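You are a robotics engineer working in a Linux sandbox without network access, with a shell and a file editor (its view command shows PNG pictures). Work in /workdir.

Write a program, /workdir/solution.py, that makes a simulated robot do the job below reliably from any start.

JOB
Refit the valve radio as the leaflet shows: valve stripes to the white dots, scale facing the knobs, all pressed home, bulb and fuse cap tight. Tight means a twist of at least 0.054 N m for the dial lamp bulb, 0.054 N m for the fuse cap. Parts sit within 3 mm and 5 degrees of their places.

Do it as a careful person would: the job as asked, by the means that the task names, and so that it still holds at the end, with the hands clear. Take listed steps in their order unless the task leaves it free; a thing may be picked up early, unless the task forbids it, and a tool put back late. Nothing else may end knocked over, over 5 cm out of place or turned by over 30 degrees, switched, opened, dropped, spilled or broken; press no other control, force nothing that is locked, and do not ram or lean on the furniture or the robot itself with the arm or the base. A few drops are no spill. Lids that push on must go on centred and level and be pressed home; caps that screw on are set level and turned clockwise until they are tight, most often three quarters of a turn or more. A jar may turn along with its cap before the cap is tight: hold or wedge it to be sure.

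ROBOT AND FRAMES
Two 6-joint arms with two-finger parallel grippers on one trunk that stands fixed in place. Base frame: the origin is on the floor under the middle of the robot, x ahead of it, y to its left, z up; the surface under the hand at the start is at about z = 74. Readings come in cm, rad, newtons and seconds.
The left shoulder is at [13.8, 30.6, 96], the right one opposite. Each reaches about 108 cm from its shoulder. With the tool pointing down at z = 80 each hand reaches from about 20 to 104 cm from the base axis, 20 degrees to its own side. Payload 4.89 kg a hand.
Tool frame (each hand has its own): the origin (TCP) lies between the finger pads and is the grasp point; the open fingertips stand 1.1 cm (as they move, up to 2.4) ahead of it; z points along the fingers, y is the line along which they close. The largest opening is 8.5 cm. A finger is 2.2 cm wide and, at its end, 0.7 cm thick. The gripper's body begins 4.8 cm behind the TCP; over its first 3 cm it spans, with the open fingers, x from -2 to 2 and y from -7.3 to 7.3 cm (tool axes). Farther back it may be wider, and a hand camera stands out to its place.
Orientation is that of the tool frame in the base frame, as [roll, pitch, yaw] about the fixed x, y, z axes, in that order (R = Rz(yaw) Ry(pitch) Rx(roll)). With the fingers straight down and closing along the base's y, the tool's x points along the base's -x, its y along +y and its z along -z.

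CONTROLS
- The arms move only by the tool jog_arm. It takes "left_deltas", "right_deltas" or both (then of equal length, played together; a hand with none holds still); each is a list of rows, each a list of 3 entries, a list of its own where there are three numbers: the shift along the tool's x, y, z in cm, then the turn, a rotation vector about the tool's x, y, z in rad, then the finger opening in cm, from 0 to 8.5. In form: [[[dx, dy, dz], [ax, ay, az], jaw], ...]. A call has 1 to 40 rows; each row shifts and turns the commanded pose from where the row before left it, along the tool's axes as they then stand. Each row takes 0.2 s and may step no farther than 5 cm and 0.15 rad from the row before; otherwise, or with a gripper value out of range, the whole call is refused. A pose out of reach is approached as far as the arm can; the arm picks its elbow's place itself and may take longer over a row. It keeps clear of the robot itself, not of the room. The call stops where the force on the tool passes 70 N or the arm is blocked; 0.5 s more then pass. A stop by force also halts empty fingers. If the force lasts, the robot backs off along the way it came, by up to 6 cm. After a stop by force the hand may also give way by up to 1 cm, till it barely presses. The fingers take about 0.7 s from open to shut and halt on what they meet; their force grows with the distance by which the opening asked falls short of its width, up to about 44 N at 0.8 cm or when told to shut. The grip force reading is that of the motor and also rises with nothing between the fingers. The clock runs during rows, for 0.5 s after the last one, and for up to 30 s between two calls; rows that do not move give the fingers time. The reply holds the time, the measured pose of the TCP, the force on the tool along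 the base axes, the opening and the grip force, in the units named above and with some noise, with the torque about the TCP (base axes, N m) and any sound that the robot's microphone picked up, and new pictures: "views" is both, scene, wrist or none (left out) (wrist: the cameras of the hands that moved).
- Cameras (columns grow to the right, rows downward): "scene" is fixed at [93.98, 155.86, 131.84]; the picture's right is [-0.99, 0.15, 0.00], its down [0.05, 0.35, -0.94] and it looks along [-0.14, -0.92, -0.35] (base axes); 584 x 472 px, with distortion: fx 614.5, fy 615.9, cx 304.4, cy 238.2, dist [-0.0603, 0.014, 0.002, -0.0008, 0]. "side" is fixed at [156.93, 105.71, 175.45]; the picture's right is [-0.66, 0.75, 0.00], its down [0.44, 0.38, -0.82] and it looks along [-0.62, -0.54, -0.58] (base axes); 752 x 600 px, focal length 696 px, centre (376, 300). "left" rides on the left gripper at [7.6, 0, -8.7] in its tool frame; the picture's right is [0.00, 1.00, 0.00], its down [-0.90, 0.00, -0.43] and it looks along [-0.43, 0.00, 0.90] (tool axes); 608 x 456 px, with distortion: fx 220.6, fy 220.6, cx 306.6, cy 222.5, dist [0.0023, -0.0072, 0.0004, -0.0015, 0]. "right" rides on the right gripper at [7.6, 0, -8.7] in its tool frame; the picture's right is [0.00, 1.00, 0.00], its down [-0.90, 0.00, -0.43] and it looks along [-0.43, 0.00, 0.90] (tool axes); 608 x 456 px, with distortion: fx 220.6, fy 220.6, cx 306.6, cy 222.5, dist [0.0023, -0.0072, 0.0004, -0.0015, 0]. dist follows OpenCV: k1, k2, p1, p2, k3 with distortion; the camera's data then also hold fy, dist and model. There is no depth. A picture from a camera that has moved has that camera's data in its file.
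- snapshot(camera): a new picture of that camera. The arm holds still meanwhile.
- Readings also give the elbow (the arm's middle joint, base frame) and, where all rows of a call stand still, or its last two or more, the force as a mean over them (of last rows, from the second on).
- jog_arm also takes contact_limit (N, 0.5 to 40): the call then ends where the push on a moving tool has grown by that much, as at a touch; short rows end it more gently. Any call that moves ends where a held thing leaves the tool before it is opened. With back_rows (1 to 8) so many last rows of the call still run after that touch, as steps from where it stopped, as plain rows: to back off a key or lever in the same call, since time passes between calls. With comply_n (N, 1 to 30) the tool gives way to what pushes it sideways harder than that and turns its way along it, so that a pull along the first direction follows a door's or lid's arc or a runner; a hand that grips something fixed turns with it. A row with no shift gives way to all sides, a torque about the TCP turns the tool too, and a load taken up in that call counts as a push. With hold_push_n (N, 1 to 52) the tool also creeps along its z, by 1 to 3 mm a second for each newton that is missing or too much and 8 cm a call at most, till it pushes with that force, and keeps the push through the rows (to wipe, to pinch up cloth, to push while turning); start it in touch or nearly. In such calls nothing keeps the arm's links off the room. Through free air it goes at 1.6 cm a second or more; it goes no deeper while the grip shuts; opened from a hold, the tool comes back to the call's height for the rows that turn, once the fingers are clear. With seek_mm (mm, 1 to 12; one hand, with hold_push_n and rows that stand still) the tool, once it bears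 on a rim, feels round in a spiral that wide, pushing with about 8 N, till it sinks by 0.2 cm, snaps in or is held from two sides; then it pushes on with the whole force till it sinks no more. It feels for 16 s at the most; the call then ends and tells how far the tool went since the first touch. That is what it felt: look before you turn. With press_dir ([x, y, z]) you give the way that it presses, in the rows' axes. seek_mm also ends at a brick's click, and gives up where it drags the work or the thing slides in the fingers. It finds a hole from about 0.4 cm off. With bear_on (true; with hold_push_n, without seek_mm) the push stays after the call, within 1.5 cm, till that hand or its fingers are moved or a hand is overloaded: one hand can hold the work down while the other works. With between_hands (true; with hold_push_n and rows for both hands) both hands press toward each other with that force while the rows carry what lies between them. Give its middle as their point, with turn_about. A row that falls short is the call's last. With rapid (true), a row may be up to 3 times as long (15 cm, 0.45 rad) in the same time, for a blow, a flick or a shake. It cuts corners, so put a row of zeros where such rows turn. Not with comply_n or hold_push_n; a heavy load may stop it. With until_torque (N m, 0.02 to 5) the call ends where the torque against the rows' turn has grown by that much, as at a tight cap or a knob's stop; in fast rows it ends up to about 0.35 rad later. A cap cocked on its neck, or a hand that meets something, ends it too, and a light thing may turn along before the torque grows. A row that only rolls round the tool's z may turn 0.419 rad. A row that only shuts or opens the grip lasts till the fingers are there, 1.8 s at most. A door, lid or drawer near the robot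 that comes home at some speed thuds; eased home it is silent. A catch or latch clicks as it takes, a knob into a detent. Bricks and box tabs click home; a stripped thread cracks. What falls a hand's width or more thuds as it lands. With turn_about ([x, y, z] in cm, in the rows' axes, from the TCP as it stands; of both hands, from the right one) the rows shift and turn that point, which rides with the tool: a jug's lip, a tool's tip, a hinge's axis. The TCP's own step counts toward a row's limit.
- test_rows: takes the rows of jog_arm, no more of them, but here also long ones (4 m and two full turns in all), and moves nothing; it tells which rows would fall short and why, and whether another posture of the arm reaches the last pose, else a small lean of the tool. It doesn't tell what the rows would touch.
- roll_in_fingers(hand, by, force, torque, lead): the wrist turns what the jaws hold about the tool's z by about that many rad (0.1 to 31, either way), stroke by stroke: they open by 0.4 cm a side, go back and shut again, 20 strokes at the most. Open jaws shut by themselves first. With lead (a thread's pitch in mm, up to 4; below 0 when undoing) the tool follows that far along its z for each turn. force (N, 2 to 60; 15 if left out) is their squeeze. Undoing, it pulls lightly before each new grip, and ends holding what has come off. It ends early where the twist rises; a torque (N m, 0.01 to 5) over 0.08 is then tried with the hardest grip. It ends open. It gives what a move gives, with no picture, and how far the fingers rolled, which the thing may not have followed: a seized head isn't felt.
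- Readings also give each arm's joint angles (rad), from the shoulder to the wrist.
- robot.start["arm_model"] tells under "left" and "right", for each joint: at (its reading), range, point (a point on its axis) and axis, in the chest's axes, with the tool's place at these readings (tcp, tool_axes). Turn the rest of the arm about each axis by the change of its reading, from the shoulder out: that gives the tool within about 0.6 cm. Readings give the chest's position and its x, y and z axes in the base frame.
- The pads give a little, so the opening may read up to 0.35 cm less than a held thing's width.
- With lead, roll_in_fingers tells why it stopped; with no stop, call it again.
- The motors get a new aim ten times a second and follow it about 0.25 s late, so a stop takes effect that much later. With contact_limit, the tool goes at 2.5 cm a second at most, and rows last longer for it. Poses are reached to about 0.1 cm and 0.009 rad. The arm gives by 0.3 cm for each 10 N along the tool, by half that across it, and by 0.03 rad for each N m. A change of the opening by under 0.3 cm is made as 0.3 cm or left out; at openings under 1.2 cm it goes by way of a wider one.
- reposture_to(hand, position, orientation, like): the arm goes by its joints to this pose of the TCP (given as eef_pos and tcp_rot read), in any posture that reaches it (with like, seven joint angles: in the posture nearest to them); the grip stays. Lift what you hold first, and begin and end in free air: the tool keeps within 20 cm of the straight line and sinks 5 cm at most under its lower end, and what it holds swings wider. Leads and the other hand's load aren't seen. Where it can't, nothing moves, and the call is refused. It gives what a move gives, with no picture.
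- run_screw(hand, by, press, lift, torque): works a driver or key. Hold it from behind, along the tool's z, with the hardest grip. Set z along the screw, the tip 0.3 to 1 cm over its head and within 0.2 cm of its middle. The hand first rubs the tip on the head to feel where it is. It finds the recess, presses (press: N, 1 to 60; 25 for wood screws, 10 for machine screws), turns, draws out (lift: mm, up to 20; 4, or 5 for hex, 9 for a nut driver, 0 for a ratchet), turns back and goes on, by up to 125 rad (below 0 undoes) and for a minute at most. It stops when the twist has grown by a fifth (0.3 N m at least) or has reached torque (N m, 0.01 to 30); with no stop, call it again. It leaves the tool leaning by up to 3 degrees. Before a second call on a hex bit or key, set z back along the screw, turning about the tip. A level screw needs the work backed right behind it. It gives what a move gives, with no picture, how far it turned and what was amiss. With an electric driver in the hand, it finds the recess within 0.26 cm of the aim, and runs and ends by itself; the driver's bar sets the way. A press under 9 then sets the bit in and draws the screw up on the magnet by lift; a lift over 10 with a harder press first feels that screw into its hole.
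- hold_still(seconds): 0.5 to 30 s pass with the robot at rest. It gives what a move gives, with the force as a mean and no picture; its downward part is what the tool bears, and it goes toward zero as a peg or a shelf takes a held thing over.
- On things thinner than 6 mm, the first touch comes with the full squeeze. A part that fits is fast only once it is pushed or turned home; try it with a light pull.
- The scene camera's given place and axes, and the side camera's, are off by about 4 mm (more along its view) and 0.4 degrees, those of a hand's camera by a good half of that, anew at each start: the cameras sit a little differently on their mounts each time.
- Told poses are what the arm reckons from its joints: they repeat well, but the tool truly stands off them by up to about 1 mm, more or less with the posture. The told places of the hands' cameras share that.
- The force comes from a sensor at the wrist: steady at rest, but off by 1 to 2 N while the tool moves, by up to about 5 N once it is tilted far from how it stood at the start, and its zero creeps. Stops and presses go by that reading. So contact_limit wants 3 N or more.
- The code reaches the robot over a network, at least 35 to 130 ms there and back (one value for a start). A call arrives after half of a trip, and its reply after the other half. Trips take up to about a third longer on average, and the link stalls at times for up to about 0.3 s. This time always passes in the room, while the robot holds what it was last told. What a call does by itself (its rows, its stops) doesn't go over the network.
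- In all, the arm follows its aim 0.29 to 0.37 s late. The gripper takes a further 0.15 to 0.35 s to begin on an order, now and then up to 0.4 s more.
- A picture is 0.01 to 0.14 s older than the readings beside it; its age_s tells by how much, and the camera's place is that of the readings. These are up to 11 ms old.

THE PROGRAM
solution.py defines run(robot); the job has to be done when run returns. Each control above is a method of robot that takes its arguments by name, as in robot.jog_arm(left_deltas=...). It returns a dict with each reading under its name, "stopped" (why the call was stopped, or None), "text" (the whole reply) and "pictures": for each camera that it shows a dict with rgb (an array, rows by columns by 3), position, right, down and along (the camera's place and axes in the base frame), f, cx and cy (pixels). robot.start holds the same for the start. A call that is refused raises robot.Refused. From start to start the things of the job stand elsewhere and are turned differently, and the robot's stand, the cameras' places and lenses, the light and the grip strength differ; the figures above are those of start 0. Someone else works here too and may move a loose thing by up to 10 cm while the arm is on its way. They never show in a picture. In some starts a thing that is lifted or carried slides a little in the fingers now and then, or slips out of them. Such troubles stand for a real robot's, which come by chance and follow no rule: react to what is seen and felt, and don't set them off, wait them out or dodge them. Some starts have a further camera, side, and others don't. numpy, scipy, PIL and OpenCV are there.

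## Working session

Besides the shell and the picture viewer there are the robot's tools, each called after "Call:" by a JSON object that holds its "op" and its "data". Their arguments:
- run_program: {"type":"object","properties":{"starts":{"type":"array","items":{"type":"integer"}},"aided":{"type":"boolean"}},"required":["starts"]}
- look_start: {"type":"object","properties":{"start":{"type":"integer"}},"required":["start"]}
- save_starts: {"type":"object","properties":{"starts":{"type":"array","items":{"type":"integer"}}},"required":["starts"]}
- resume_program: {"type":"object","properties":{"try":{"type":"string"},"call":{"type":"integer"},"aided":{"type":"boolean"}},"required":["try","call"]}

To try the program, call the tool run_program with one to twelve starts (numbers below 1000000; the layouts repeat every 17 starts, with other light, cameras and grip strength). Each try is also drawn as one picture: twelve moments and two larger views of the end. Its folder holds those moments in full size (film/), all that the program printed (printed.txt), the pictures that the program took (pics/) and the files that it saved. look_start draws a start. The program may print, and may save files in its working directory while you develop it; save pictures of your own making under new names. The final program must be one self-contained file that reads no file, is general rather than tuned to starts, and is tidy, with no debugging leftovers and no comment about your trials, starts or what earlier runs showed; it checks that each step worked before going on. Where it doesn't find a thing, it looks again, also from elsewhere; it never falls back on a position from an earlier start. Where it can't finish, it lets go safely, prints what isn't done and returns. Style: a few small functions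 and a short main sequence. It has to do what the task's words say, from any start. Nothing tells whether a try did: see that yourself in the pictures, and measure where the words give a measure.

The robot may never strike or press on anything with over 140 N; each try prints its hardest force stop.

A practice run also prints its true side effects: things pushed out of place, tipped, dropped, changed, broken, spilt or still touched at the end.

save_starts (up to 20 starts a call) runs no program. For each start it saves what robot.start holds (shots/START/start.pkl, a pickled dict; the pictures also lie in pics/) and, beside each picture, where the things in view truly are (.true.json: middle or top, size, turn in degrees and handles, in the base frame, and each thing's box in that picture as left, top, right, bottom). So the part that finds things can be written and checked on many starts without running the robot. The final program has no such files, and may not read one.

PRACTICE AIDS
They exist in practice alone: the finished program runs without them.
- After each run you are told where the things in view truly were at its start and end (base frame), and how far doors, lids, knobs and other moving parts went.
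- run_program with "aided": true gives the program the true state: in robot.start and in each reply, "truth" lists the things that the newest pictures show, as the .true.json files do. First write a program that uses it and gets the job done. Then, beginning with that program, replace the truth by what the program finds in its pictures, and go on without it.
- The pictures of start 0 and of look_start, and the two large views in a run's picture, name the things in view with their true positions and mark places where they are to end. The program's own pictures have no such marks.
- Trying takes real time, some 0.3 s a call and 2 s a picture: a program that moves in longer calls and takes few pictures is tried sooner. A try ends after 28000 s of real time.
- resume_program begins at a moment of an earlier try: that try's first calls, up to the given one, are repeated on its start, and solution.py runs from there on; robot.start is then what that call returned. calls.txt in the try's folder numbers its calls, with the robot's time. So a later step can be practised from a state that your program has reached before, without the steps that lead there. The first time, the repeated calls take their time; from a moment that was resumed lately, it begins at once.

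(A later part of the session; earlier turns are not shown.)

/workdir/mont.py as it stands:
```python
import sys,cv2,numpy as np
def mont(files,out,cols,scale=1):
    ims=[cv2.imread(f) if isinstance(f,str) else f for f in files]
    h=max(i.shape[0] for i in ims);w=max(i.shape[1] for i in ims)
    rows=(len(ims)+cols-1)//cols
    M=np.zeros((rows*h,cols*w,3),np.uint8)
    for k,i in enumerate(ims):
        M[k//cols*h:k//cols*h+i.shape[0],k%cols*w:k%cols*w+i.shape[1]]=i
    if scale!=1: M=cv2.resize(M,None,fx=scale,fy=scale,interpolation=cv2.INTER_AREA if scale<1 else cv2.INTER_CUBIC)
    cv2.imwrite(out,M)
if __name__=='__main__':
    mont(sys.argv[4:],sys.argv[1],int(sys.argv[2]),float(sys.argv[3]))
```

```bash
cd /workdir && cat src/70*.py; cat dbg.py dbg_wraps.py mk.sh rp.py
```

```text
# ---------------------------------------------------------------- deciding where a part goes next

def seat_move(bench, part, options):
    """The best of the grasps with which the part can go straight into its seat."""
    if part.kind.symmetry and not part.roll_known:
        return None
    if len(part.kind.bands) > 1:
        options = [replace(grasp, cost=grasp.cost + (1 + grasp.hold[1, 0]) / 2) for grasp in options if grasp.hold[2, 2] < -0.9]
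    return next(pairings(bench.solids(part), bench.hand.side, [grasp for grasp in options if grasp.firm], bench.seats(part)), None)


def staging_move(bench, part, options, goals, onward, away, limit):
    """The best move to one of the goals; its cost, which must be below the limit, includes that of the onward moves from there."""
    side, solids, best, tried = bench.hand.side, bench.solids(part), None, []
    goals = [T for T in goals if bench.has_room(part, T, -0.8) and (away is None or np.linalg.norm(T[:3, 3] - away) > 12)]
    costs = np.array([1 + 0.2 * max(0, np.linalg.norm((T[:3, 3] - shoulder(side))[:2]) - 82) for T in goals])
    for move in pairings(solids, side, options, goals, costs):
        if move.cost > limit or len(tried) > (5 if best else 14):
            break
        if not any(move.goal is T for T in tried):
            tried.append(move.goal)
            here = part.T, part.roll_known
            part.T, part.roll_known = move.goal, True
            further = grasps(solids, side, part)
            for step in onward:
                after = step(bench, part, further)
                if after and move.cost + after.cost < limit:
                    best, limit = replace(move, cost=move.cost + after.cost), move.cost + after.cost - 0.3
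                if after:
                    break
            part.T, part.roll_known = here
    return best


def hole_move(bench, part, options, away=None, limit=20.0):
    """The same for standing the part in a hole of the rack."""
    holes = [T @ turn(Z * roll) for T in bench.stands(part) for roll in compass(4 if part.name == "coil can" else 12)]
    if part.name == "capacitor" and not part.roll_known:
        options = [grasp for grasp in options if shows_pins(grasp)] or options
    return staging_move(bench, part, options, holes if part.kind.pins else [], [seat_move], away, limit)


def shows_pins(grasp):
    eye = apply(grasp.hold, CAMERA[:3, 3])
    return np.hypot(eye[0], eye[1]) > 1.6 * eye[2]


def rest_move(bench, part, options, T, away=None, limit=20.0):
    """The same for laying the part, now at T, down elsewhere, turned about the upright only."""
    tilt = pose(rotation=T[:3, :3]) @ shift(z=-part.kind.height / 2)
    resting = shift(z=-min(apply(tilt, piece)[:, 2].min() for piece in part.kind.pieces)) @ tilt
    goals = [flat(*spot, yaw) @ resting for spot in bench.free_spots(part) for yaw in compass(12)]
    return staging_move(bench, part, options, goals, [seat_move, hole_move], away, limit)


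def next_move(bench, part, options, T, away=None):
    """The first move on the cheapest way to the part's seat, and whether it ends there."""
    best = direct = seat_move(bench, part, options) if away is None else None
    best = hole_move(bench, part, options, away, best.cost - 1 if best else 20.0) or best
    if not (is_upright(T) and part.kind.pins):
        best = rest_move(bench, part, options, T, away, best.cost - 1.5 if best else 20.0) or best
    return best, best is direct


# ---------------------------------------------------------------- picking and placing

def pick(bench, part, grasp, views):
    hand = bench.hand
    hand.jaw = grasp.width + 2 * grasp.slack
    travel(bench, backed_off(part.T @ grasp.hold, HOVER))
    view = hand.look()
    bench.track(view)
    T = refit(views + [view], part.kind, part.T, bench.solids(part))[0]
    if gap(T, part.T)[0] > 0.6 or is_missing(view, part.kind, T, bench.solids(part)):
        raise Trouble("it is no longer where it was")
    tool = T @ grasp.hold
    hand.line(backed_off(tool, HOVER - 1), rest=1)
    hand.settle(backed_off(tool, HOVER - 1))
    if not hand.play(between(hand.tool, backed_off(tool, 1.5), 0.5) + between(backed_off(tool, 1.5), tool, 0.25), contact_limit=6):
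        raise Trouble("the fingers met something on their way down")
    hand.settle(tool)
    hand.grip(grasp.width - 1.2)
    if abs(hand.opening - grasp.width) > 0.4:
        hand.grip(grasp.width + 2 * grasp.slack)
        raise Trouble("the fingers did not close on it")
    bench.load, bench.grasp, part.T = part, replace(grasp, width=hand.opening), None
    bench.gripped = hand.look()
    hand.play(between(hand.tool, shift(z=1.6) @ tool, 0.5) + between(shift(z=1.6) @ tool, shift(z=HOVER) @ tool, 2.0))
    check_load(bench)


def check_load(bench):
    if bench.hand.opening < bench.grasp.width - 0.35:
        raise Trouble("it slipped out of the fingers")


def measure_load(bench):
    """Corrects the hold, and the near fixtures, by a picture."""
    hand, part, grasp = bench.hand, bench.load, bench.grasp
    view, kind = hand.look(), part.kind
    check_load(bench)
    start = view.tool @ inverse(grasp.hold)
    pivot = view.tool @ shift(z=fingertip(grasp.width) - 1)
    spins = 0.1 * (kind.symmetry > 0 and not kind.square and shows_pins(grasp)) + 1e-4
    place = lambda n, view=None: pivot @ shift(n[0], 0, n[1]) @ turn(Y * n[2]) @ inverse(pivot) @ start @ turn(Z * n[3])
    n, share = fit_edges([view], kind.pieces, place, (0.03, 0.03, 0.01, spins), (4, 2.5, 2, 2))
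    n *= part.name != "scale"
    T = place(n)
    if kind.symmetry and not kind.square:
        roll = pin_roll([view], kind, T) if shows_pins(grasp) else stripe_roll([view], T) if kind.symmetry == 1 else None
        if roll is not None:
            T, part.roll_known = T @ turn(Z * roll), True
    grasp.hold = inverse(T) @ view.tool
    bench.track(view)


def let_go(bench):
    hand, part, grasp = bench.hand, bench.load, bench.grasp
    part.T, bench.load = hand.tool @ inverse(grasp.hold), None
    hand.grip(grasp.width + 0.8)
    hand.play(between(hand.tool, backed_off(hand.tool, 1.5), 0.75) + between(backed_off(hand.tool, 1.5), backed_off(hand.tool, HOVER), 2.5))


def ease_down(hand, home, depth, touch, push):
    """Lowers the tool toward the height home, giving way sideways, till the force is touch or, once it is well in, push.

    Gives the height over home at which it ends, and the way from the TCP to where it then bears."""
    hand.rest()
    force0, torque0, snaps = hand.force, hand.torque, hand.snaps
    for _ in range(60):
        force, height = hand.force - force0, hand.tool[2, 3] - home
        limit, room = (push, height) if height < depth - 0.45 else (touch, height - depth)
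        if force[2] > limit or height < -0.7 or hand.snaps > snaps and force[2] > 10:
            break
        sideways = (0.012 * force * (abs(force) > 0.8)).clip(-0.1, 0.1)[:2]
        if force[2] < 1.5 and room > 0.6:
            hand.line(shift(*sideways, 0.3 - room) @ hand.tool, 0.2, rest=1, contact_limit=4)
        else:
            hand.line(shift(*sideways, -np.clip(0.025 * (limit + 1 - force[2]), 0.1, 0.25)) @ hand.tool, rest=1)
    lever = 100 * np.cross(Z, hand.torque - torque0) / max(force[2], 1)
    hand.line(shift(z=0.022 * max(0, force[2] - 2)) @ hand.tool)
    return height, lever


def set_in(bench, goal, depth, free, touch, push):
    """Feels the held part into the place at goal. Where it lands on a rim, it tries away from a caught end, or round about."""
    hand, offset = bench.hand, np.zeros(3)
    around = [radius * heading(angle + radius) for radius, count in ((0.2, 6), (0.38, 10)) for angle in compass(count)]
    for _ in range(17):
        tool = shift(*offset) @ goal @ bench.grasp.hold
        hand.line(shift(z=free) @ tool, 1.5, rest=1)
        hand.settle(shift(z=free) @ tool)
        height, lever = ease_down(hand, tool[2, 3], depth, touch, push)
        check_load(bench)
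        if -0.5 < height < (depth - 0.45 if push > touch else 0.35):
            return
        hand.line(shift(z=free - height) @ hand.tool, 0.5)
        if height < depth - 0.45 or not around:
            break
        end = lever @ goal[:3, 0] if bench.load.kind.half[0] > 5 else 0
        offset = offset - 0.14 * np.sign(end) * goal[:3, 0] if abs(end) > 5 else around.pop(0)
    raise Trouble("it did not go in")


def from_above(bench, part, height, opening, rolls=(0,), tilts=(0,)):
    """A roomy tool pose that has the fingertips at this height of the seated part."""
    side, solids = bench.hand.side, bench.solids(*[other for other in bench.parts if other.place == part.place])
    for tilt in tilts:
        tools = np.array([bench.seats(part)[0] @ flat(0, 0, height, yaw) @ turn(X * (np.pi + tilt)) @ shift(z=-fingertip(opening))
                          for yaw in compass(24)])
        room = np.min([approach_clearance(solids, side, tools @ turn(Z * roll), gripper_balls(opening)) for roll in rolls], 0)
        if room.max() > 0:
            wrist = backward(side, np.r_[tools, [bench.hand.tool]])[0][:, 5]
            return tools[np.argmax(np.where(room > 0, room.clip(None, 1.0), -9) - 0.05 * abs(wrist[:-1] - wrist[-1]))]
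    raise Trouble("the hand has no room over it")


def press_home(bench, part):
    """Presses on the part's top with shut fingers."""
    hand, tool = bench.hand, from_above(bench, part, part.kind.height, 0.0, tilts=(0, 0.15, 0.3))
    hand.grip(0.0)
    travel(bench, shift(z=2.5) @ tool)
    hand.line(shift(z=1.0) @ tool, 0.5, rest=1, contact_limit=6)
    snaps = hand.snaps
    height, _ = ease_down(hand, tool[2, 3], 1.5, 15, 38)
    hand.line(shift(z=3) @ tool, 1.0)
    if hand.snaps == snaps and not -0.4 < height < 0.22:
        raise Trouble("it does not sit home")


def deliver(bench, move, to_seat, away=None):
    """Takes the held part to the move's goal, or to a better one if it turns out to sit otherwise in the fingers."""
    part, hand, solids = bench.load, bench.hand, bench.solids()
    for _ in range(3):
        frame = "deck" if to_seat else "rack"
        in_hole = is_upright(move.goal) and part.kind.pins
        depth, free, touch = (part.depth, part.free, part.touch) if to_seat else (PIN, PIN + 0.4, 3) if in_hole else (1, 0.6, 2.2)
        push = touch if not (to_seat and part.pressed) else 27 if move.hold[2, 2] < -0.8 else 12
        local = inverse(bench.frames[frame]) @ move.goal
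        travel(bench, shift(z=free + 1.2) @ move.goal @ bench.grasp.hold)
        measure_load(bench)
        goal = bench.frames[frame] @ local
        if not part.kind.square and not (to_seat and part.kind.symmetry):
            goal = goal @ turn(Z * yaw_of(move.hold @ inverse(bench.grasp.hold)))
        tool = goal @ bench.grasp.hold
        better = not to_seat and away is None and part.name == "capacitor" and seat_move(bench, part, [bench.grasp])
        room = approach_clearance(solids, hand.side, tool[None], gripper_balls(move.width + 0.6))[0]
        if not better and gap(tool, hand.tool)[1] < 0.3 and room > -0.1:
            snaps = hand.snaps
            set_in(bench, goal, depth, free, touch, push)
            let_go(bench)
            if to_seat and part.pressed and hand.snaps == snaps:
                press_home(bench, part)
            return to_seat
        move, to_seat = next_move(bench, part, [bench.grasp], goal, away)
        if move is None:
            break
    raise Trouble("there is no place to which this hold can take it")


# ---------------------------------------------------------------- freeing a part that can't be grasped

def drag_tools(bench, part, start, stroke):
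    """A pose in which the shut fingertips bear on the lying part's top, and which stays clear over the stroke."""
    kind, side = part.kind, bench.hand.side
    point = apply(start, Z * (kind.height / 2 + (0.6 if len(kind.bands) < 2 else -0.6) * bool(kind.pins)))
    point[2] = 2 * point[2] - bench.floor(point)
    if not kind.square and abs(unit(stroke) @ start[:3, 2]) < 0.5:
        point -= unit(stroke) * min(0.5, np.linalg.norm(stroke) / 4)
    choices = list(itertools.product(np.radians((0, 15, 30, 40, 50)), compass(24), (0, np.pi)))
    tools = np.array([shift(*point) @ turn(Z * yaw) @ turn(Y * -tilt) @ turn(X * np.pi) @ shift(1.1 * (tilt > 0), 0, -fingertip(0)) @ turn(Z * camera)
                      for tilt, yaw, camera in choices])
    room = np.min([approach_clearance(bench.solids(part), side, shift(*stroke * k - 0.15 * Z) @ tools, gripper_balls(0)) for k in (0, 0.5, 1)], 0)
    costs = np.array([tilt for tilt, _, _ in choices]) + 0.3 * abs(tools[:, :3, 1] @ start[:3, 2]) + (0.5 - room).clip(0)
    costs += strain(backward(side, tools)[0]) / 3
    return tools[np.where(room > 0, costs, np.inf).argmin()] if (room > 0).any() else None


def drag_plan(bench, part):
    """The first stroke of the shortest drag, along or across the part, after which it can be grasped."""
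    along = unit(part.T[:3, 2] * (1, 1, 0))
    across, solids = np.cross(Z, along), bench.solids(part)
    steps = itertools.product((0, 0.8, -0.8, 1.5, -1.5, 2.5, -2.5, 4, -4), (0, *(s * d for d in (1.5, 3, 5, 7, 10, 13, 17, 22) for s in (1, -1))))
    plans = [legs for a, b in sorted(steps, key=lambda step: 2.5 * abs(step[0]) + abs(step[1]))[1:]
             for legs in ([[a * across, b * along], [b * along, a * across]] if a and b else [[a * across + b * along]])]
    gearing = lambda leg: 1 if part.kind.square or abs(leg @ along) > 0.1 else 2
    for legs in plans:
        stops = [shift(*offset) @ part.T for offset in np.cumsum([0 * Z] + legs, 0)]
        way = [T for A, B in zip(stops, stops[1:]) for T in between(A, B, 1.5)]
        if bench.on_table(middle_of(part.kind, stops[-1])) and all(bench.has_room(part, T, 0.3) for T in way):
            if any(grasp.slack > 0.3 for grasp in grasps(solids, bench.hand.side, replace(part, T=stops[-1]))):
                strokes = [leg * gearing(leg) * min(1, 1.6 / np.linalg.norm(leg)) ** (gearing(leg) - 1) for leg in legs]
                tools = [drag_tools(bench, part, T, stroke) for T, stroke in zip(stops, strokes)]
                if all(tool is not None for tool in tools):
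                    return tools[0], strokes[0], strokes[0] / gearing(legs[0])
    return None


def drag(bench, part, tool, stroke, result):
    hand = bench.hand
    hand.jaw = 0.0
    travel(bench, shift(z=3) @ tool)
    hand.line(shift(z=0.6) @ tool, 1.0, rest=1)
    if hand.line(shift(z=-0.5) @ tool, 0.1, contact_limit=3):
        raise Trouble("the fingertips did not find it")
    end = shift(*stroke) @ hand.tool
    hand.play([hand.tool] * 3 + between(hand.tool, end, max(0.2, np.linalg.norm(stroke) / 30)) + [end] * 2,
              hold_push_n=4, press_dir=(-hand.tool[2, :3]).tolist())
    part.T, part.roll_known = shift(*result) @ part.T, False
    hand.play(between(hand.tool, shift(z=0.6) @ hand.tool, 0.2) + [shift(z=3) @ hand.tool])


def advance(bench, part, away=None):
    """Handles the part once: drags it free, clears a neighbour away or carries it on. Tells whether it is in its seat."""
    views = inspect(bench, part)
    options = grasps(bench.solids(part), bench.hand.side, part)
    move, to_seat = next_move(bench, part, options, part.T, away)
    if move:
        pick(bench, part, move, views)
        return deliver(bench, move, to_seat, away)
    plan = None if is_upright(part.T) or len(options) > 30 else drag_plan(bench, part)
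    if plan:
        drag(bench, part, *plan)
        return False
    others = [other for other in bench.parts if other is not part and other.T is not None and not other.fitted]
    nearest = min(others, key=lambda other: distances([body(other.kind, other.T)], part.middle[None], 20)[0], default=None)
    if away is not None or nearest is None or np.linalg.norm(nearest.middle - part.middle) > 14:
        raise Trouble("the fingers can't get at it")
    advance(bench, nearest, part.middle)
    return False


# ---- development logging (not part of the final program)
import pickle,time,os,traceback,copy,io
np.set_printoptions(precision=2,suppress=True,linewidth=220)
def _off(r): return type(r).__name__=='Replay'
class _Rec:
    def __init__(s,robot,n=0):
        s.r,s.n,s.t,s.truth=robot,n,robot.start['time'],{}
        s.start,s.Refused=robot.start,robot.Refused
        s.f=open('log.pkl','wb') if not _off(robot) else None
        s.put('start',{},robot.start)
    def put(s,name,kw,d):
        s.t=d.get('time',s.t)
        if d.get('truth') and name in('snapshot','start'):
            s.truth.update({k:t for k,t in s.truth.items()});names=[t['name'] for t in d['truth']]
            for i,t in enumerate(d['truth']): s.truth[t['name']+str(names[:i].count(t['name']))]=t
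        s.last=d
        if s.f:
            e=dict(d);e['pictures']={k:dict(p,rgb=cv2.imencode('.png',np.ascontiguousarray(p['rgb']))[1].tobytes()) for k,p in (d.get('pictures') or {}).items()}
            pickle.dump((s.n,name,kw,e),s.f);s.f.flush()
    def __getattr__(s,name):
        def call(**kw):
            d=getattr(s.r,name)(**kw);s.n+=1;s.put(name,kw,d)
            x=[l for l in d.get('text','').split('\n') if l.startswith('heard')]
            if x: _log('   ',*x)
            return d
        return call
_R=None;_depth=[0];_LOG=None
def _log(*a):
    global _LOG
    line='%4d %4.0fs c%3.0f '%(_R.n,_R.t,time.process_time())+'  '*_depth[0]+' '.join(map(str,a))
    if _off(_R.r): print(line)
    else:
        _LOG=_LOG or open('log.txt','w');_LOG.write(line+'\n');_LOG.flush()
def _p(T):
    if T is None: return 'None'
    return '(%.2f %.2f %.2f %s)'%(*T[:3,3],('up yaw%.0f tilt%.1f'%(np.degrees(yaw_of(T)),np.degrees(np.arccos(min(1,T[2,2]))))) if T[2,2]>.9 else 'ax%.0f el%.0f'%(np.degrees(np.arctan2(T[1,2],T[0,2])),np.degrees(np.arcsin(T[2,2]))))
def _g(m):
    if m is None: return 'None'
    return 'tilt%.0f z%.1f x%.1f w%.2f sl%.1f c%.1f goal%s'%(np.degrees(np.arccos(np.clip(-m.hold[2,2],-1,1))),m.hold[2,3],np.hypot(*m.hold[:2,3]),m.width,m.slack,m.cost,_p(m.goal))
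def _wrap(name,before=None,after=None):
    f=globals().get(name) if '.' not in name else getattr(globals()[name.split('.')[0]],name.split('.')[1])
    if f is None: return
    def g(*a,**k):
        if before: _log(name,before(*a,**k))
        _depth[0]+=bool(before)
        try: r=f(*a,**k)
        except Trouble as e:
            if not getattr(e,'seen',0): _log('!!',name,e);e.seen=1
            raise
        finally: _depth[0]-=bool(before)
        if after: _log(name+' ->',after(r,*a,**k))
        return r
    if '.' in name: setattr(globals()[name.split('.')[0]],name.split('.')[1],g)
    else: globals()[name]=g
def _err(part):
    "nearest truth item of that name"
    if part.T is None: return ''
    key={'plug':'plug','fuse':'mains','bulb':'#','fuse cap':'#'}.get(part.name,part.name)
    c=[t for n,t in _R.truth.items() if key in n and 'centre' in t]
    if not c: return ''
    t=min(c,key=lambda t:np.linalg.norm(part.middle-t['centre']))
    return 'err%s tyaw%s ttilt%s'%(part.middle-t['centre'],t.get('yaw'),t.get('tilt'))
def _dump(bench,tag):
    if _off(_R.r): return
    r=bench.hand.robot;bench.hand.robot=None;rep=bench.hand.reply;bench.hand.reply=None
    d=dict(n=_R.n,hand=dict(bench.hand.__dict__),parts=[dict(p.__dict__) for p in bench.parts],rest={k:v for k,v in bench.__dict__.items() if k not in('hand','parts','load','grasp','gripped')})
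    pickle.dump(d,open(f'state_{tag}.pkl','wb'));bench.hand.robot,bench.hand.reply=r,rep
def _restore(robot,f):
    d=pickle.load(open(f,'rb'));hand=Hand.__new__(Hand);hand.__dict__.update(d['hand']);hand.robot=robot
    if not _off(robot.r): hand.read(robot.start)
    bench=Bench(hand);bench.__dict__.update(d['rest'])
    for p,q in zip(bench.parts,d['parts']):
        for k in q:
            if k not in('place','home','depth','free','touch','pressed'): setattr(p,k,q[k])
    robot.n=d['n'];return bench
exec(open('/workdir/dbg_wraps.py').read())
_run=run
def run(robot):
    global _R
    _R=_Rec(robot)
    try:
        if 'state' in OPT or 'only' in OPT or 'upto' in OPT:
            if 'state' in OPT: bench=_restore(_R,OPT['state'].replace('/workdir/','') if _off(robot) else OPT['state'])
            else:
                bench=overview([Hand(_R,'left'),Hand(_R,'right')]);calibrate(bench);survey(bench)
            for i,part in enumerate(bench.parts):
                if not part.fitted and i in OPT.get('only',range(OPT.get('upto',19))): fit(bench,part)
            _dump(bench,'end')
            if 'collect' in OPT: _collect(bench)
        else: _run(_R)
    except Exception: 
        print(traceback.format_exc()[-300:]);_log(traceback.format_exc())
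    print('calls',_R.n,'time',_R.t,'cpu',round(time.process_time()))
def _collect(bench):
    names={'aerial':'aerial','coil can':'coil','capacitor':'capac','detector':'detector','output':'output','rectifier':'rectifier','mixer':'mixer','amplifier':'amplifier','plug':'plug','fuse':'mains'}
    pts=[(np.array(t['centre'],float),t['tilt']<30) for t in _R.start['truth'] if any(k in t['name'] for k in names.values())]
    pts+=[(p.middle,is_upright(p.T)) for p in (bench.parts[5],bench.parts[11],bench.parts[15],bench.parts[16]) if p.T is not None]
    for p in bench.parts:
        if p.T is not None and np.linalg.norm(p.middle-bench.frames['deck'][:3,3])>55: p.T=None
    for m,up in pts:
        side=unit((shoulder(bench.hand.side)-m)*(1,1,0))
        try: look_at(bench,m,Z*15+11*side if up else Z*18)
        except Trouble as e: _log('no look',m)
_wrap('overview',lambda h:'',lambda b,h:(b.hand.name,{k:_p(v) for k,v in b.frames.items()}))
_wrap('calibrate',None,lambda r,b:(b.hand.mount[:3,3],rotvec(b.hand.mount)*57.3,_p(b.frames['deck']),[(t['centre'],t['yaw']) for n,t in _R.truth.items() if 'chassis' in n]))
_wrap('survey',lambda b,*a:'',lambda r,b,*a:({k:_p(v) for k,v in b.frames.items()},len(b.bystanders)))
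_wrap('Bench.find_parts',None,lambda r,b,ps,*a:('\n'+' '*22).join(f'{p.name} {_p(p.T)} r{p.rating:.2f} {_err(p)}' for p in ps))
_wrap('inspect',lambda b,p:p.name,lambda r,b,p:f'{_p(p.T)} roll_known {p.roll_known} {_err(p)}')
_wrap('next_move',None,lambda r,b,p,o,*a:f'{len(o)} options; {_g(r[0])} seat={r[1]}')
_wrap('pick',lambda b,p,g,v:_g(g),lambda r,b,*a:f'open {b.hand.opening}')
def _ml(b): _ml.h=b.grasp.hold.copy();_ml.d=b.frames['deck'].copy();return ''
_wrap('measure_load',_ml,lambda r,b:f'hold change {(_ml.h@inverse(b.grasp.hold))[:3,3]} {rotvec(_ml.h@inverse(b.grasp.hold))*57.3} deck {(inverse(_ml.d)@b.frames["deck"])[:3,3]} {_err(replace(b.load,T=b.hand.tool@inverse(b.grasp.hold)))}')
_wrap('set_in',lambda b,g,*a:(_p(g),a))
_wrap('ease_down',None,lambda r,h,*a:f'height {r[0]:.2f} lever {r[1][:2]} F{h.force} at {h.tool[:3,3]}')
_wrap('drag_plan',None,lambda r,*a:r and r[1:])
_wrap('drag',lambda *a:'')
_wrap('screw_tight',lambda *a:'',lambda *a:'ok')
_wrap('recover',lambda *a:'')
def _fit(b,p): _dump(b,'%02d'%b.parts.index(p));return '#%d %s'%(b.parts.index(p),p.name)
_wrap('fit',_fit)
_wrap('Bench.find_fixtures',None,lambda r,b,*a:{k:np.round(v,2).tolist() for k,v in b.scores.items()})
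_wrap('travel')
_wrap('press_home',lambda *a:'')
#!/bin/bash
# ./mk.sh [options as python dict]  -> debug build;  ./mk.sh final -> clean build
if [ "$1" == "final" ]; then cat src/[0-8]*.py > solution.py; else
(cat src/[0-8]*.py; echo; echo; echo "OPT=dict($1)"; cat dbg.py) > solution.py; fi
python -c "import ast;ast.parse(open('solution.py').read())"
import replay,numpy as np,cv2,sys,pickle,glob,time
from mont import mont
G=replay.env();globals().update({k:v for k,v in G.items() if k[:2]!='__'});P=G['_p']
def label(im,t): im=im.copy();cv2.putText(im,str(t),(3,13),0,.42,(0,0,0),3);cv2.putText(im,str(t),(3,13),0,.42,(0,255,255),1);return im
def draw(view,items=(),zoom=3,half=None,centre=None,gamma=.7):
    im=(255*(view.rgb/255)**gamma).astype('u1')[:,:,::-1]
    if half:
        c=np.round(view.project(np.array(centre,float))).astype(int);o=c-half
        im=cv2.warpAffine(im,np.array([[1.,0,-o[0]],[0,1,-o[1]]]),(2*half,2*half))
    else:o=np.zeros(2)
    im=cv2.resize(im,None,fx=zoom,fy=zoom,interpolation=cv2.INTER_CUBIC)
    for pieces,T in items:
        pts,n=outline(view,pieces,T)
        for u in (view.project(apply(T,pts))-o+.5)*zoom-.5:
            if 0<=u[0]<im.shape[1]-1 and 0<=u[1]<im.shape[0]-1: im[int(u[1]+.5),int(u[0]+.5)]=(0,255,0)
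    return im
def pk(f): return pickle.load(open(f,'rb'))
def RUN(n,s=''): return glob.glob(f'runs/{n:03d}_start{s}'+('*' if s=='' else ''))[0]
```

```bash
cd /workdir && cat replay.py ed.py calls.py; sed -n '/#4 capac/,$p' runs/027_start12/log.txt | head -70; echo; sed -n '/#4 capac/,$p' runs/027_start9/log.txt | head -70
```

```text
"""python replay.py runs/NNN_startS [state tag] : replays recorded replies through the current code"""
import sys,pickle,glob,numpy as np,cv2
def load(run):
    out=[];f=open(run+'/log.pkl','rb')
    while 1:
        try: out.append(pickle.load(f))
        except Exception: return out
def full(d): return dict(d,pictures={k:dict(p,rgb=cv2.imdecode(np.frombuffer(p['rgb'],'u1'),1)) for k,p in d['pictures'].items()})
class Diverged(Exception): pass
class Replay:
    offline=1
    class Refused(Exception): pass
    def __init__(s,run,n=0):
        s.L=load(run);s.start=full(s.L[0][3]);s.i=1
        if n: s.i=[i for i,e in enumerate(s.L) if e[0]>n][0]
    def __getattr__(s,name):
        def call(**kw):
            if s.i>=len(s.L) or s.L[s.i][1]!=name: raise Diverged(f'{s.i} wanted {name}')
            s.i+=1;return full(s.L[s.i-1][3])
        return call
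def env(opt={}):
    G={'OPT':opt,'__name__':'sol'}
    for f in sorted(glob.glob('/workdir/src/[0-8]*.py'))+['/workdir/dbg.py']: exec(compile(open(f).read(),f,'exec'),G)
    return G
def views(G,run,a=0,b=10**9,hand=None):
    "{call: View} for the snapshots of a run"
    out={};last={}
    class H: mount=np.eye(4);grey=np.float32([106,101,91])
    for n,name,kw,d in load(run):
        if 'left_eef_pos' in d: last=d
        if a<=n<=b and name=='snapshot':
            for k,p in full(d)['pictures'].items():
                out[n]=G['View'](p,hand or H,G['pose'](last[k+'_eef_pos'],G['Rotation'].from_euler('xyz',last[k+'_tcp_rot']).as_matrix()),last[k+'_opening'])
    return out
def state(G,run,tag):
    R=G['_Rec'](Replay(run));G['_R']=R;return G['_restore'](R,f'{run}/state_{tag}.pkl')
if __name__=='__main__':
    run=sys.argv[1];opt={};n=0
    if len(sys.argv)>2: opt['state']=f'{run}/state_{sys.argv[2]}.pkl';n=pickle.load(open(opt['state'],'rb'))['n']
    env(opt)['run'](Replay(run,n))
def sub(f,a,b,n=1):
    import glob
    f=glob.glob(f'/workdir/src/{f}*')[0] if f[0].isdigit() else f
    s=open(f).read();assert s.count(a)>=1,(f,a);assert n==0 or s.count(a)==n,(f,a,s.count(a));open(f,'w').write(s.replace(a,b))
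def fn(f,name,new):
    "replace a top-level def (or a method if name starts with '.')"
    import glob,re
    f=glob.glob(f'/workdir/src/{f}*')[0];s=open(f).read()
    if name[0]=='.': m=re.search(r'^    def %s\(.*?(?=^    (def |@)|^\S|\Z)'%name[1:],s,re.S|re.M);tail='\n\n' if re.match(r'    \S',s[m.end():]) else '\n\n\n'
    else: m=re.search(r'^def %s\(.*?(?=^(def |@|class |# ---|[A-Z_]+ = )|\Z)'%name,s,re.S|re.M);tail='\n\n\n'
    open(f,'w').write(s[:m.start()]+(new.strip('\n')+tail if new else '')+s[m.end():])
import replay,sys,glob,numpy as np
np.set_printoptions(precision=2,suppress=True,linewidth=200)
run=glob.glob('runs/%03d_start%s'%(int(sys.argv[1]),sys.argv[2]))[0];a,b=int(sys.argv[3]),int(sys.argv[4])
h='right' if int(sys.argv[2])%17 in(5,9) else 'left'
for n,name,kw,d in replay.load(run):
    if a<=n<=b:
        if name=='snapshot': print(n,'snap');continue
        rows=kw.get(h+'_deltas',[])
        print(n,name[:4],len(rows),rows and round(rows[-1][2],2),{k:v for k,v in kw.items() if 'deltas' not in k and k not in('press_dir','hand')} or '','p',np.array(d[h+'_eef_pos']),'F',np.array(d[h+'_wrist_force']),'T',np.array(d[h+'_torque']).round(3).tolist(),'o',d[h+'_opening'],d[h+'_grasp_force'],(d.get('stopped') or '')[:60],*[l[:150] for l in d['text'].split('\n') if name!='jog_arm' and name!='hold_still' and not l.startswith(('left','right','chest','time')) or l.startswith('heard')])
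 341  525s c 45 fit #4 capacitor
 341  525s c 45   inspect capacitor
 345  532s c 45     Bench.find_parts -> capacitor (87.75 57.29 75.10 up yaw-131 tilt0.0) r0.92 err[ 0.05 -0.01  0.03] tyaw-45.0 ttilt0
 345  532s c 45   inspect -> (87.75 57.29 75.10 up yaw-131 tilt0.0) roll_known False err[ 0.05 -0.01  0.03] tyaw-45.0 ttilt0
 345  532s c 47   next_move -> 1373 options; tilt40 z4.8 x0.3 w3.06 sl0.7 c1.2 goal(88.59 47.58 75.10 up yaw165 tilt0.0) seat=False
 345  532s c 47   pick tilt40 z4.8 x0.3 w3.06 sl0.7 c1.2 goal(88.59 47.58 75.10 up yaw165 tilt0.0)
 358  555s c 47   pick -> open 3.04
 359  559s c 47   measure_load 
 360  559s c 47   measure_load -> hold change [0.02 0.   0.01] [ 0.01 -0.19 -5.16] deck [ 0.04 -0.01  0.  ] err[ 0.09 -0.08 -0.03] tyaw-108.0 ttilt0
 360  559s c 47   set_in ('(88.58 47.57 75.10 up yaw160 tilt0.0)', (1.3, 1.7000000000000002, 3, 3))
 380  581s c 47     ease_down -> height 0.05 lever [-0.56  0.  ] F[ 0.3 -1.5  3.9] at [88.37 47.64 79.95]
 382  584s c 47   inspect capacitor
 386  592s c 47     Bench.find_parts -> capacitor (88.65 47.64 75.10 up yaw-137 tilt0.0) r0.91 err[0.05 0.04 0.03] tyaw-108.0 ttilt0
 386  592s c 47   inspect -> (88.65 47.64 75.10 up yaw-137 tilt0.0) roll_known False err[0.05 0.04 0.03] tyaw-108.0 ttilt0
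 386  592s c 49   next_move -> 1336 options; tilt40 z4.8 x0.3 w3.06 sl0.7 c1.1 goal(88.58 47.55 75.10 up yaw-135 tilt0.0) seat=False
 386  592s c 49   pick tilt40 z4.8 x0.3 w3.06 sl0.7 c1.1 goal(88.58 47.55 75.10 up yaw-135 tilt0.0)
 399  612s c 49   pick -> open 3.04
 400  613s c 49   measure_load 
 401  613s c 49   measure_load -> hold change [ 0.01 -0.01  0.  ] [ -0.12   0.06 114.64] deck [-0.01 -0.05  0.  ] err[ 0.06 -0.06 -0.05] tyaw-102.0 ttilt0
 401  613s c 49   set_in ('(88.51 47.61 75.10 up yaw-20 tilt0.0)', (1.3, 1.7000000000000002, 3, 3))
 422  637s c 49     ease_down -> height 0.00 lever [-0.41  2.24] F[ 1.2 -2.2  3.5] at [88.32 47.68 79.91]
 424  640s c 49   inspect capacitor
 428  648s c 49     Bench.find_parts -> capacitor (88.64 47.60 75.10 up yaw-22 tilt0.3) r0.91 err[0.02 0.02 0.03] tyaw-102.0 ttilt0
 428  648s c 49   inspect -> (88.64 47.60 75.10 up yaw-22 tilt0.3) roll_known True err[0.02 0.02 0.03] tyaw-102.0 ttilt0
 428  648s c 50   next_move -> 1354 options; tilt0 z5.4 x0.0 w3.06 sl0.7 c-0.2 goal(80.46 28.31 77.35 up yaw-135 tilt0.0) seat=True
 428  648s c 50   pick tilt0 z5.4 x0.0 w3.06 sl0.7 c-0.2 goal(80.46 28.31 77.35 up yaw-135 tilt0.0)
 441  669s c 50   pick -> open 3.07
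 442  674s c 50   measure_load 
 443  674s c 50   measure_load -> hold change [ 0.02 -0.06 -0.07] [ 0.04  0.01 -0.  ] deck [-0.01 -0.03  0.  ] err[ 0.07 -0.04 -0.1 ] tyaw154.0 ttilt0
 443  674s c 50   set_in ('(80.44 28.35 77.35 up yaw-135 tilt0.0)', (1.25, 1.65, 10, 27))
 454  687s c 50     ease_down -> height 1.20 lever [-0.49 -0.29] F[-0.7  0.7  5.3] at [80.52 28.32 83.99]
 466  700s c 50     ease_down -> height 1.22 lever [-0.99 -0.18] F[-1.4  0.5  5.1] at [80.67 28.37 84.  ]
 478  713s c 50     ease_down -> height 1.20 lever [-0.96 -0.35] F[1.6 0.  5.7] at [80.59 28.48 83.98]
 490  726s c 50     ease_down -> height 1.21 lever [-2.41  1.2 ] F[-0.8  1.1  5.3] at [80.39 28.44 83.99]
 502  740s c 50     ease_down -> height 1.20 lever [-0.58  0.58] F[-0.5  0.4  5.7] at [80.33 28.25 83.98]
 514  753s c 50     ease_down -> height 1.22 lever [-1.04  1.04] F[-1.2  0.6  5.7] at [80.39 28.09 84.  ]
 526  766s c 50     ease_down -> height 1.22 lever [-0.63  0.  ] F[-2.   0.7  5.9] at [80.66 28.17 84.  ]
 538  779s c 50     ease_down -> height 1.19 lever [-1.21  0.28] F[ 1.  -0.2  5. ] at [80.89 28.41 83.98]
 550  792s c 50     ease_down -> height 1.20 lever [-1.18  0.27] F[-1.2  0.2  5.9] at [80.67 28.68 83.98]
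 562  805s c 51     ease_down -> height 1.18 lever [-2.09 -0.55] F[0.  2.3 5.3] at [80.55 28.67 83.96]
 574  818s c 51     ease_down -> height 1.21 lever [-0.58  0.39] F[-0.6  0.3  5.7] at [80.29 28.64 83.99]
 586  831s c 51     ease_down -> height 1.19 lever [-1.19  0.46] F[-0.9  0.8  5.6] at [80.18 28.43 83.97]
 598  844s c 51     ease_down -> height 1.19 lever [1.65 0.39] F[-0.9  0.7  5.4] at [80.13 28.2  83.97]
 610  857s c 51     ease_down -> height 1.21 lever [-0.48  0.1 ] F[-0.7  1.   5.3] at [80.32 28.01 83.99]
 622  870s c 51     ease_down -> height 1.17 lever [-1.98  0.47] F[-1.   0.4  5.7] at [80.53 27.89 83.95]
 634  883s c 51     ease_down -> height 1.20 lever [ 0.   -0.63] F[-1.7  1.1  5.6] at [80.8  28.13 83.98]
 646  896s c 51     ease_down -> height 1.20 lever [-1.65 -1.01] F[-1.3  0.8  5.3] at [80.8  28.23 83.98]
 647  897s c 51     !! set_in it did not go in
 647  897s c 51   recover 
 648  902s c 51     measure_load 
 649  902s c 51     measure_load -> hold change [-0.    0.01  0.03] [-0.24 -0.07 -0.  ] deck [-0.06  0.09  0.  ] err[ 0.02  0.01 -0.05] tyaw-175.0 ttilt0
 649  902s c 51     set_in ('(88.56 47.53 75.10 up yaw-105 tilt0.0)', (1.3, 1.7000000000000002, 3, 3))
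 669  924s c 51       ease_down -> height -0.01 lever [-2.62  0.71] F[0.6 0.1 2.3] at [88.65 47.53 80.49]
 671  927s c 51   inspect capacitor
 675  934s c 52     Bench.find_parts -> capacitor (88.59 47.56 75.10 up yaw-138 tilt0.0) r0.92 err[-0.01  0.06  0.03] tyaw-175.0 ttilt0
 675  934s c 52   inspect -> (88.59 47.56 75.10 up yaw-138 tilt0.0) roll_known False err[-0.01  0.06  0.03] tyaw-175.0 ttilt0
 675  934s c 53   next_move -> 1338 options; tilt40 z4.8 x0.3 w3.06 sl0.7 c1.2 goal(88.57 47.54 75.10 up yaw165 tilt0.0) seat=False
 675  934s c 53   pick tilt40 z4.8 x0.3 w3.06 sl0.7 c1.2 goal(88.57 47.54 75.10 up yaw165 tilt0.0)
 688  955s c 53   pick -> open 3.07
 689  958s c 53   measure_load 
 690  958s c 53   measure_load -> hold change [-0.01 -0.   -0.03] [ 0.08  0.22 38.82] deck [ 0.01 -0.02  0.  ] err[ 0.05 -0.05 -0.01] tyaw125.0 ttilt1
 690  958s c 53   set_in ('(88.52 47.58 75.10 up yaw-156 tilt0.0)', (1.3, 1.7000000000000002, 3, 3))
 711  982s c 53     ease_down -> height -0.02 lever [-0.81  0.  ] F[ 0.5 -2.1  3.8] at [88.35 47.73 79.92]
 713  986s c 53   inspect capacitor
 717  993s c 54     Bench.find_parts -> capacitor (88.60 47.70 75.10 up yaw-136 tilt0.0) r0.91 err[-0.    0.    0.03] tyaw126.0 ttilt0
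 717  993s c 54   inspect -> (88.60 47.70 75.10 up yaw-136 tilt0.0) roll_known False err[-0.    0.    0.03] tyaw126.0 ttilt0
 717  993s c 55   next_move -> 1338 options; tilt40 z4.8 x0.3 w3.06 sl0.7 c1.1 goal(88.57 47.53 75.10 up yaw-135 tilt0.0) seat=False
 717  993s c 55   pick tilt40 z4.8 x0.3 w3.06 sl0.7 c1.1 goal(88.57 47.53 75.10 up yaw-135 tilt0.0)
 730 1013s c 55   pick -> open 3.04
 731 1014s c 55   measure_load 

 260  405s c 33 fit #4 capacitor
 260  405s c 33   inspect capacitor
 264  414s c 33     Bench.find_parts -> capacitor (92.65 -39.63 75.53 ax-117 el0) r0.88 err[-0.04  0.03  0.03] tyaw-117.0 ttilt90
 264  414s c 33   inspect -> (92.65 -39.63 75.53 ax-117 el0) roll_known True err[-0.04  0.03  0.03] tyaw-117.0 ttilt90
 264  414s c 34   next_move -> 0 options; None seat=True
 264  414s c 34   drag_plan -> (array([-0.68, -1.34,  0.  ]), array([-0.68, -1.34,  0.  ]))
 264  414s c 34   drag 
 269  430s c 34   inspect capacitor
 273  438s c 34     Bench.find_parts -> capacitor (92.23 -40.24 75.53 ax-117 el0) r0.83 err[0.03 0.02 0.03] tyaw153.0 ttilt90
 273  438s c 34   inspect -> (92.23 -40.24 75.53 ax-117 el0) roll_known True err[0.03 0.02 0.03] tyaw153.0 ttilt90
 273  438s c 36   next_move -> 23 options; tilt75 z7.2 x1.2 w3.06 sl0.7 c6.5 goal(51.93 -48.49 75.52 ax-87 el0) seat=False
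 273  438s c 36   pick tilt75 z7.2 x1.2 w3.06 sl0.7 c6.5 goal(51.93 -48.49 75.52 ax-87 el0)
 286  459s c 36   pick -> open 3.04
 287  463s c 36   measure_load 
 288  463s c 36   measure_load -> hold change [ 0.   -0.05 -0.06] [ -0.12   0.47 160.47] deck [0. 0. 0.] err[ 0.06  0.04 -0.07] tyaw-179.0 ttilt89
 288  463s c 36   set_in ('(51.93 -48.49 75.52 ax-87 el0)', (1, 0.6, 2.2, 2.2))
 301  478s c 36     ease_down -> height -0.02 lever [-3.14  1.14] F[-0.4 -0.7  3.3] at [ 52.34 -55.75  76.74]
 303  481s c 36   inspect capacitor
 307  490s c 36     Bench.find_parts -> capacitor (52.00 -48.45 75.51 ax-87 el-0) r0.86 err[-0.01  0.03 -0.09] tyaw-177.0 ttilt90
 307  490s c 36   inspect -> (52.00 -48.45 75.51 ax-87 el-0) roll_known True err[-0.01  0.03 -0.09] tyaw-177.0 ttilt90
 307  490s c 37   next_move -> 340 options; tilt60 z6.9 x1.4 w3.06 sl0.7 c1.9 goal(65.16 -38.00 77.35 up yaw94 tilt0.0) seat=True
 307  490s c 37   pick tilt60 z6.9 x1.4 w3.06 sl0.7 c1.9 goal(65.16 -38.00 77.35 up yaw94 tilt0.0)
 320  514s c 37   pick -> open 3.04
 321  520s c 37   measure_load 
 322  520s c 37   measure_load -> hold change [0.   0.01 0.  ] [ 0.05 -0.   -0.  ] deck [0.03 0.02 0.  ] err[0.04 0.04 0.01] tyaw7.0 ttilt0
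 322  520s c 37   set_in ('(65.12 -37.97 77.35 up yaw94 tilt0.0)', (1.25, 1.65, 10, 12))
 333  532s c 37     ease_down -> height 1.06 lever [-0.88 -0.09] F[-4.4 -0.2  7.9] at [ 66.57 -38.06  85.34]
 344  544s c 37     ease_down -> height 1.26 lever [-0.61 -0.61] F[-5.7  2.   6.3] at [ 66.79 -37.99  85.53]
 355  556s c 37     ease_down -> height 1.23 lever [-2.43 -0.81] F[-5.9  1.4  8. ] at [ 66.66 -37.82  85.5 ]
 366  568s c 37     ease_down -> height 1.25 lever [-1.79  0.24] F[-5.7  1.7  8.5] at [ 66.47 -37.86  85.52]
 377  580s c 37     ease_down -> height 1.09 lever [ 0.68 -0.97] F[-4.1 -0.2  6.6] at [ 66.5  -38.08  85.37]
 389  593s c 37     ease_down -> height 1.07 lever [-0.94  0.17] F[-5.   1.5  8.3] at [ 66.53 -38.18  85.35]
 400  605s c 37     ease_down -> height 1.09 lever [-0.87  0.87] F[-8.   2.7  6.8] at [ 66.58 -38.15  85.36]
 411  617s c 37     ease_down -> height 1.27 lever [ 0.78 -0.62] F[-5.3  2.3  8.5] at [ 66.95 -37.95  85.54]
 421  628s c 37     ease_down -> height 1.24 lever [-0.57  0.19] F[-6.2  1.6  6.5] at [ 66.74 -37.76  85.51]
 432  640s c 37     ease_down -> height 1.26 lever [-1.75  0.  ] F[-5.7  1.9  8.6] at [ 66.59 -37.61  85.53]
 443  652s c 37     ease_down -> height 1.23 lever [-1.22  0.57] F[-5.2  1.3  8.6] at [ 66.31 -37.65  85.51]
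 454  664s c 37     ease_down -> height 1.25 lever [-1.59  0.27] F[-5.5  1.3  7.9] at [ 66.18 -37.95  85.52]
 465  676s c 37     ease_down -> height 1.27 lever [-2.28  0.55] F[-5.3  1.   9.1] at [ 66.19 -38.12  85.55]
 476  687s c 37     ease_down -> height 1.26 lever [-3.02  0.09] F[-6.3  1.1  8. ] at [ 66.43 -38.33  85.54]
 488  700s c 37     ease_down -> height 1.24 lever [-0.85  0.  ] F[-5.6  1.7  8.4] at [ 66.65 -38.42  85.51]
 499  712s c 37     ease_down -> height 1.27 lever [-1.19 -0.22] F[-6.2  1.8  6.5] at [ 66.83 -38.32  85.54]
 510  724s c 37     ease_down -> height 1.26 lever [-1.95  0.53] F[-5.5  3.5  8.6] at [ 66.97 -38.07  85.54]
 511  725s c 37     !! set_in it did not go in
 511  725s c 37   recover 
 512  732s c 38     measure_load 
 513  732s c 38     measure_load -> hold change [-0.02 -0.16 -0.03] [-0.88  0.09  0.  ] deck [-0.  0.  0.] err[ 0.04 -0.    0.01] tyaw123.0 ttilt1
 513  732s c 38     set_in ('(96.23 -41.53 75.10 up yaw-150 tilt0.0)', (1.3, 1.7000000000000002, 3, 3))
 534  756s c 38       ease_down -> height 0.03 lever [0.  1.9] F[-0.6  0.6  3.9] at [ 95.68 -40.31  82.06]
 536  759s c 38   inspect capacitor
 540  766s c 38     Bench.find_parts -> capacitor (96.30 -41.61 75.14 up yaw-136 tilt0.4) r0.96 err[-0.01  0.01  0.07] tyaw124.0 ttilt0
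 540  766s c 38   inspect -> (96.30 -41.61 75.14 up yaw-136 tilt0.4) roll_known True err[-0.01  0.01  0.07] tyaw124.0 ttilt0
 540  766s c 39   next_move -> 915 options; tilt15 z5.7 x0.1 w3.06 sl0.7 c-0.2 goal(65.12 -37.97 77.35 up yaw-86 tilt0.0) seat=True
 540  766s c 39   pick tilt15 z5.7 x0.1 w3.06 sl0.7 c-0.2 goal(65.12 -37.97 77.35 up yaw-86 tilt0.0)
 553  789s c 39   pick -> open 3.08
 554  793s c 39   measure_load 
 555  793s c 39   measure_load -> hold change [ 0.   -0.   -0.02] [ 0.09 -0.    0.  ] deck [-0.  0.  0.] err[ 0.   -0.05  0.  ] tyaw162.0 ttilt1
 555  793s c 39   set_in ('(65.12 -37.97 77.35 up yaw-86 tilt0.0)', (1.25, 1.65, 10, 27))
 565  804s c 39     ease_down -> height 1.27 lever [-0.3  -0.99] F[ 0.1 -0.8  4.1] at [ 64.96 -37.99  84.36]
 577  817s c 39     ease_down -> height 1.28 lever [0.59 0.34] F[-1.2 -0.9  5.6] at [ 65.24 -37.96  84.37]
 589  830s c 39     ease_down -> height 1.28 lever [-0.09  0.43] F[-1.  -1.1  6.7] at [ 65.08 -37.78  84.37]
 600  842s c 39     ease_down -> height 1.27 lever [ 1.48 -1.74] F[-0.2 -0.8  6.5] at [ 64.87 -37.85  84.36]
 612  855s c 39     ease_down -> height 1.29 lever [-1.75 -0.88] F[-0.2 -0.9  6.6] at [ 64.76 -38.    84.38]
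 623  867s c 39     ease_down -> height 1.28 lever [-1.19  1.49] F[-0.1 -1.   4.8] at [ 64.97 -38.13  84.37]
 635  880s c 39     ease_down -> height 1.27 lever [-1.29 -0.24] F[-1.3 -0.7  5.8] at [ 65.15 -38.15  84.36]
 646  892s c 39     ease_down -> height 1.31 lever [-0.69  0.79] F[-0.3 -0.6  4.8] at [ 65.3  -37.83  84.4 ]
 658  905s c 39     ease_down -> height 1.29 lever [-0.26  1.3 ] F[0.2 0.3 5.9] at [ 65.2  -37.62  84.39]
 670  918s c 39     ease_down -> height 1.29 lever [-0.99  0.83] F[-0.9 -0.7  6.6] at [ 64.95 -37.63  84.38]
 680  928s c 39     ease_down -> height 1.27 lever [1.31 1.64] F[-0.9  0.1  6.4] at [ 64.75 -37.7   84.37]
 692  941s c 39     ease_down -> height 1.27 lever [-1.21  1.55] F[-1.3 -1.3  8.5] at [ 64.62 -37.85  84.36]
```

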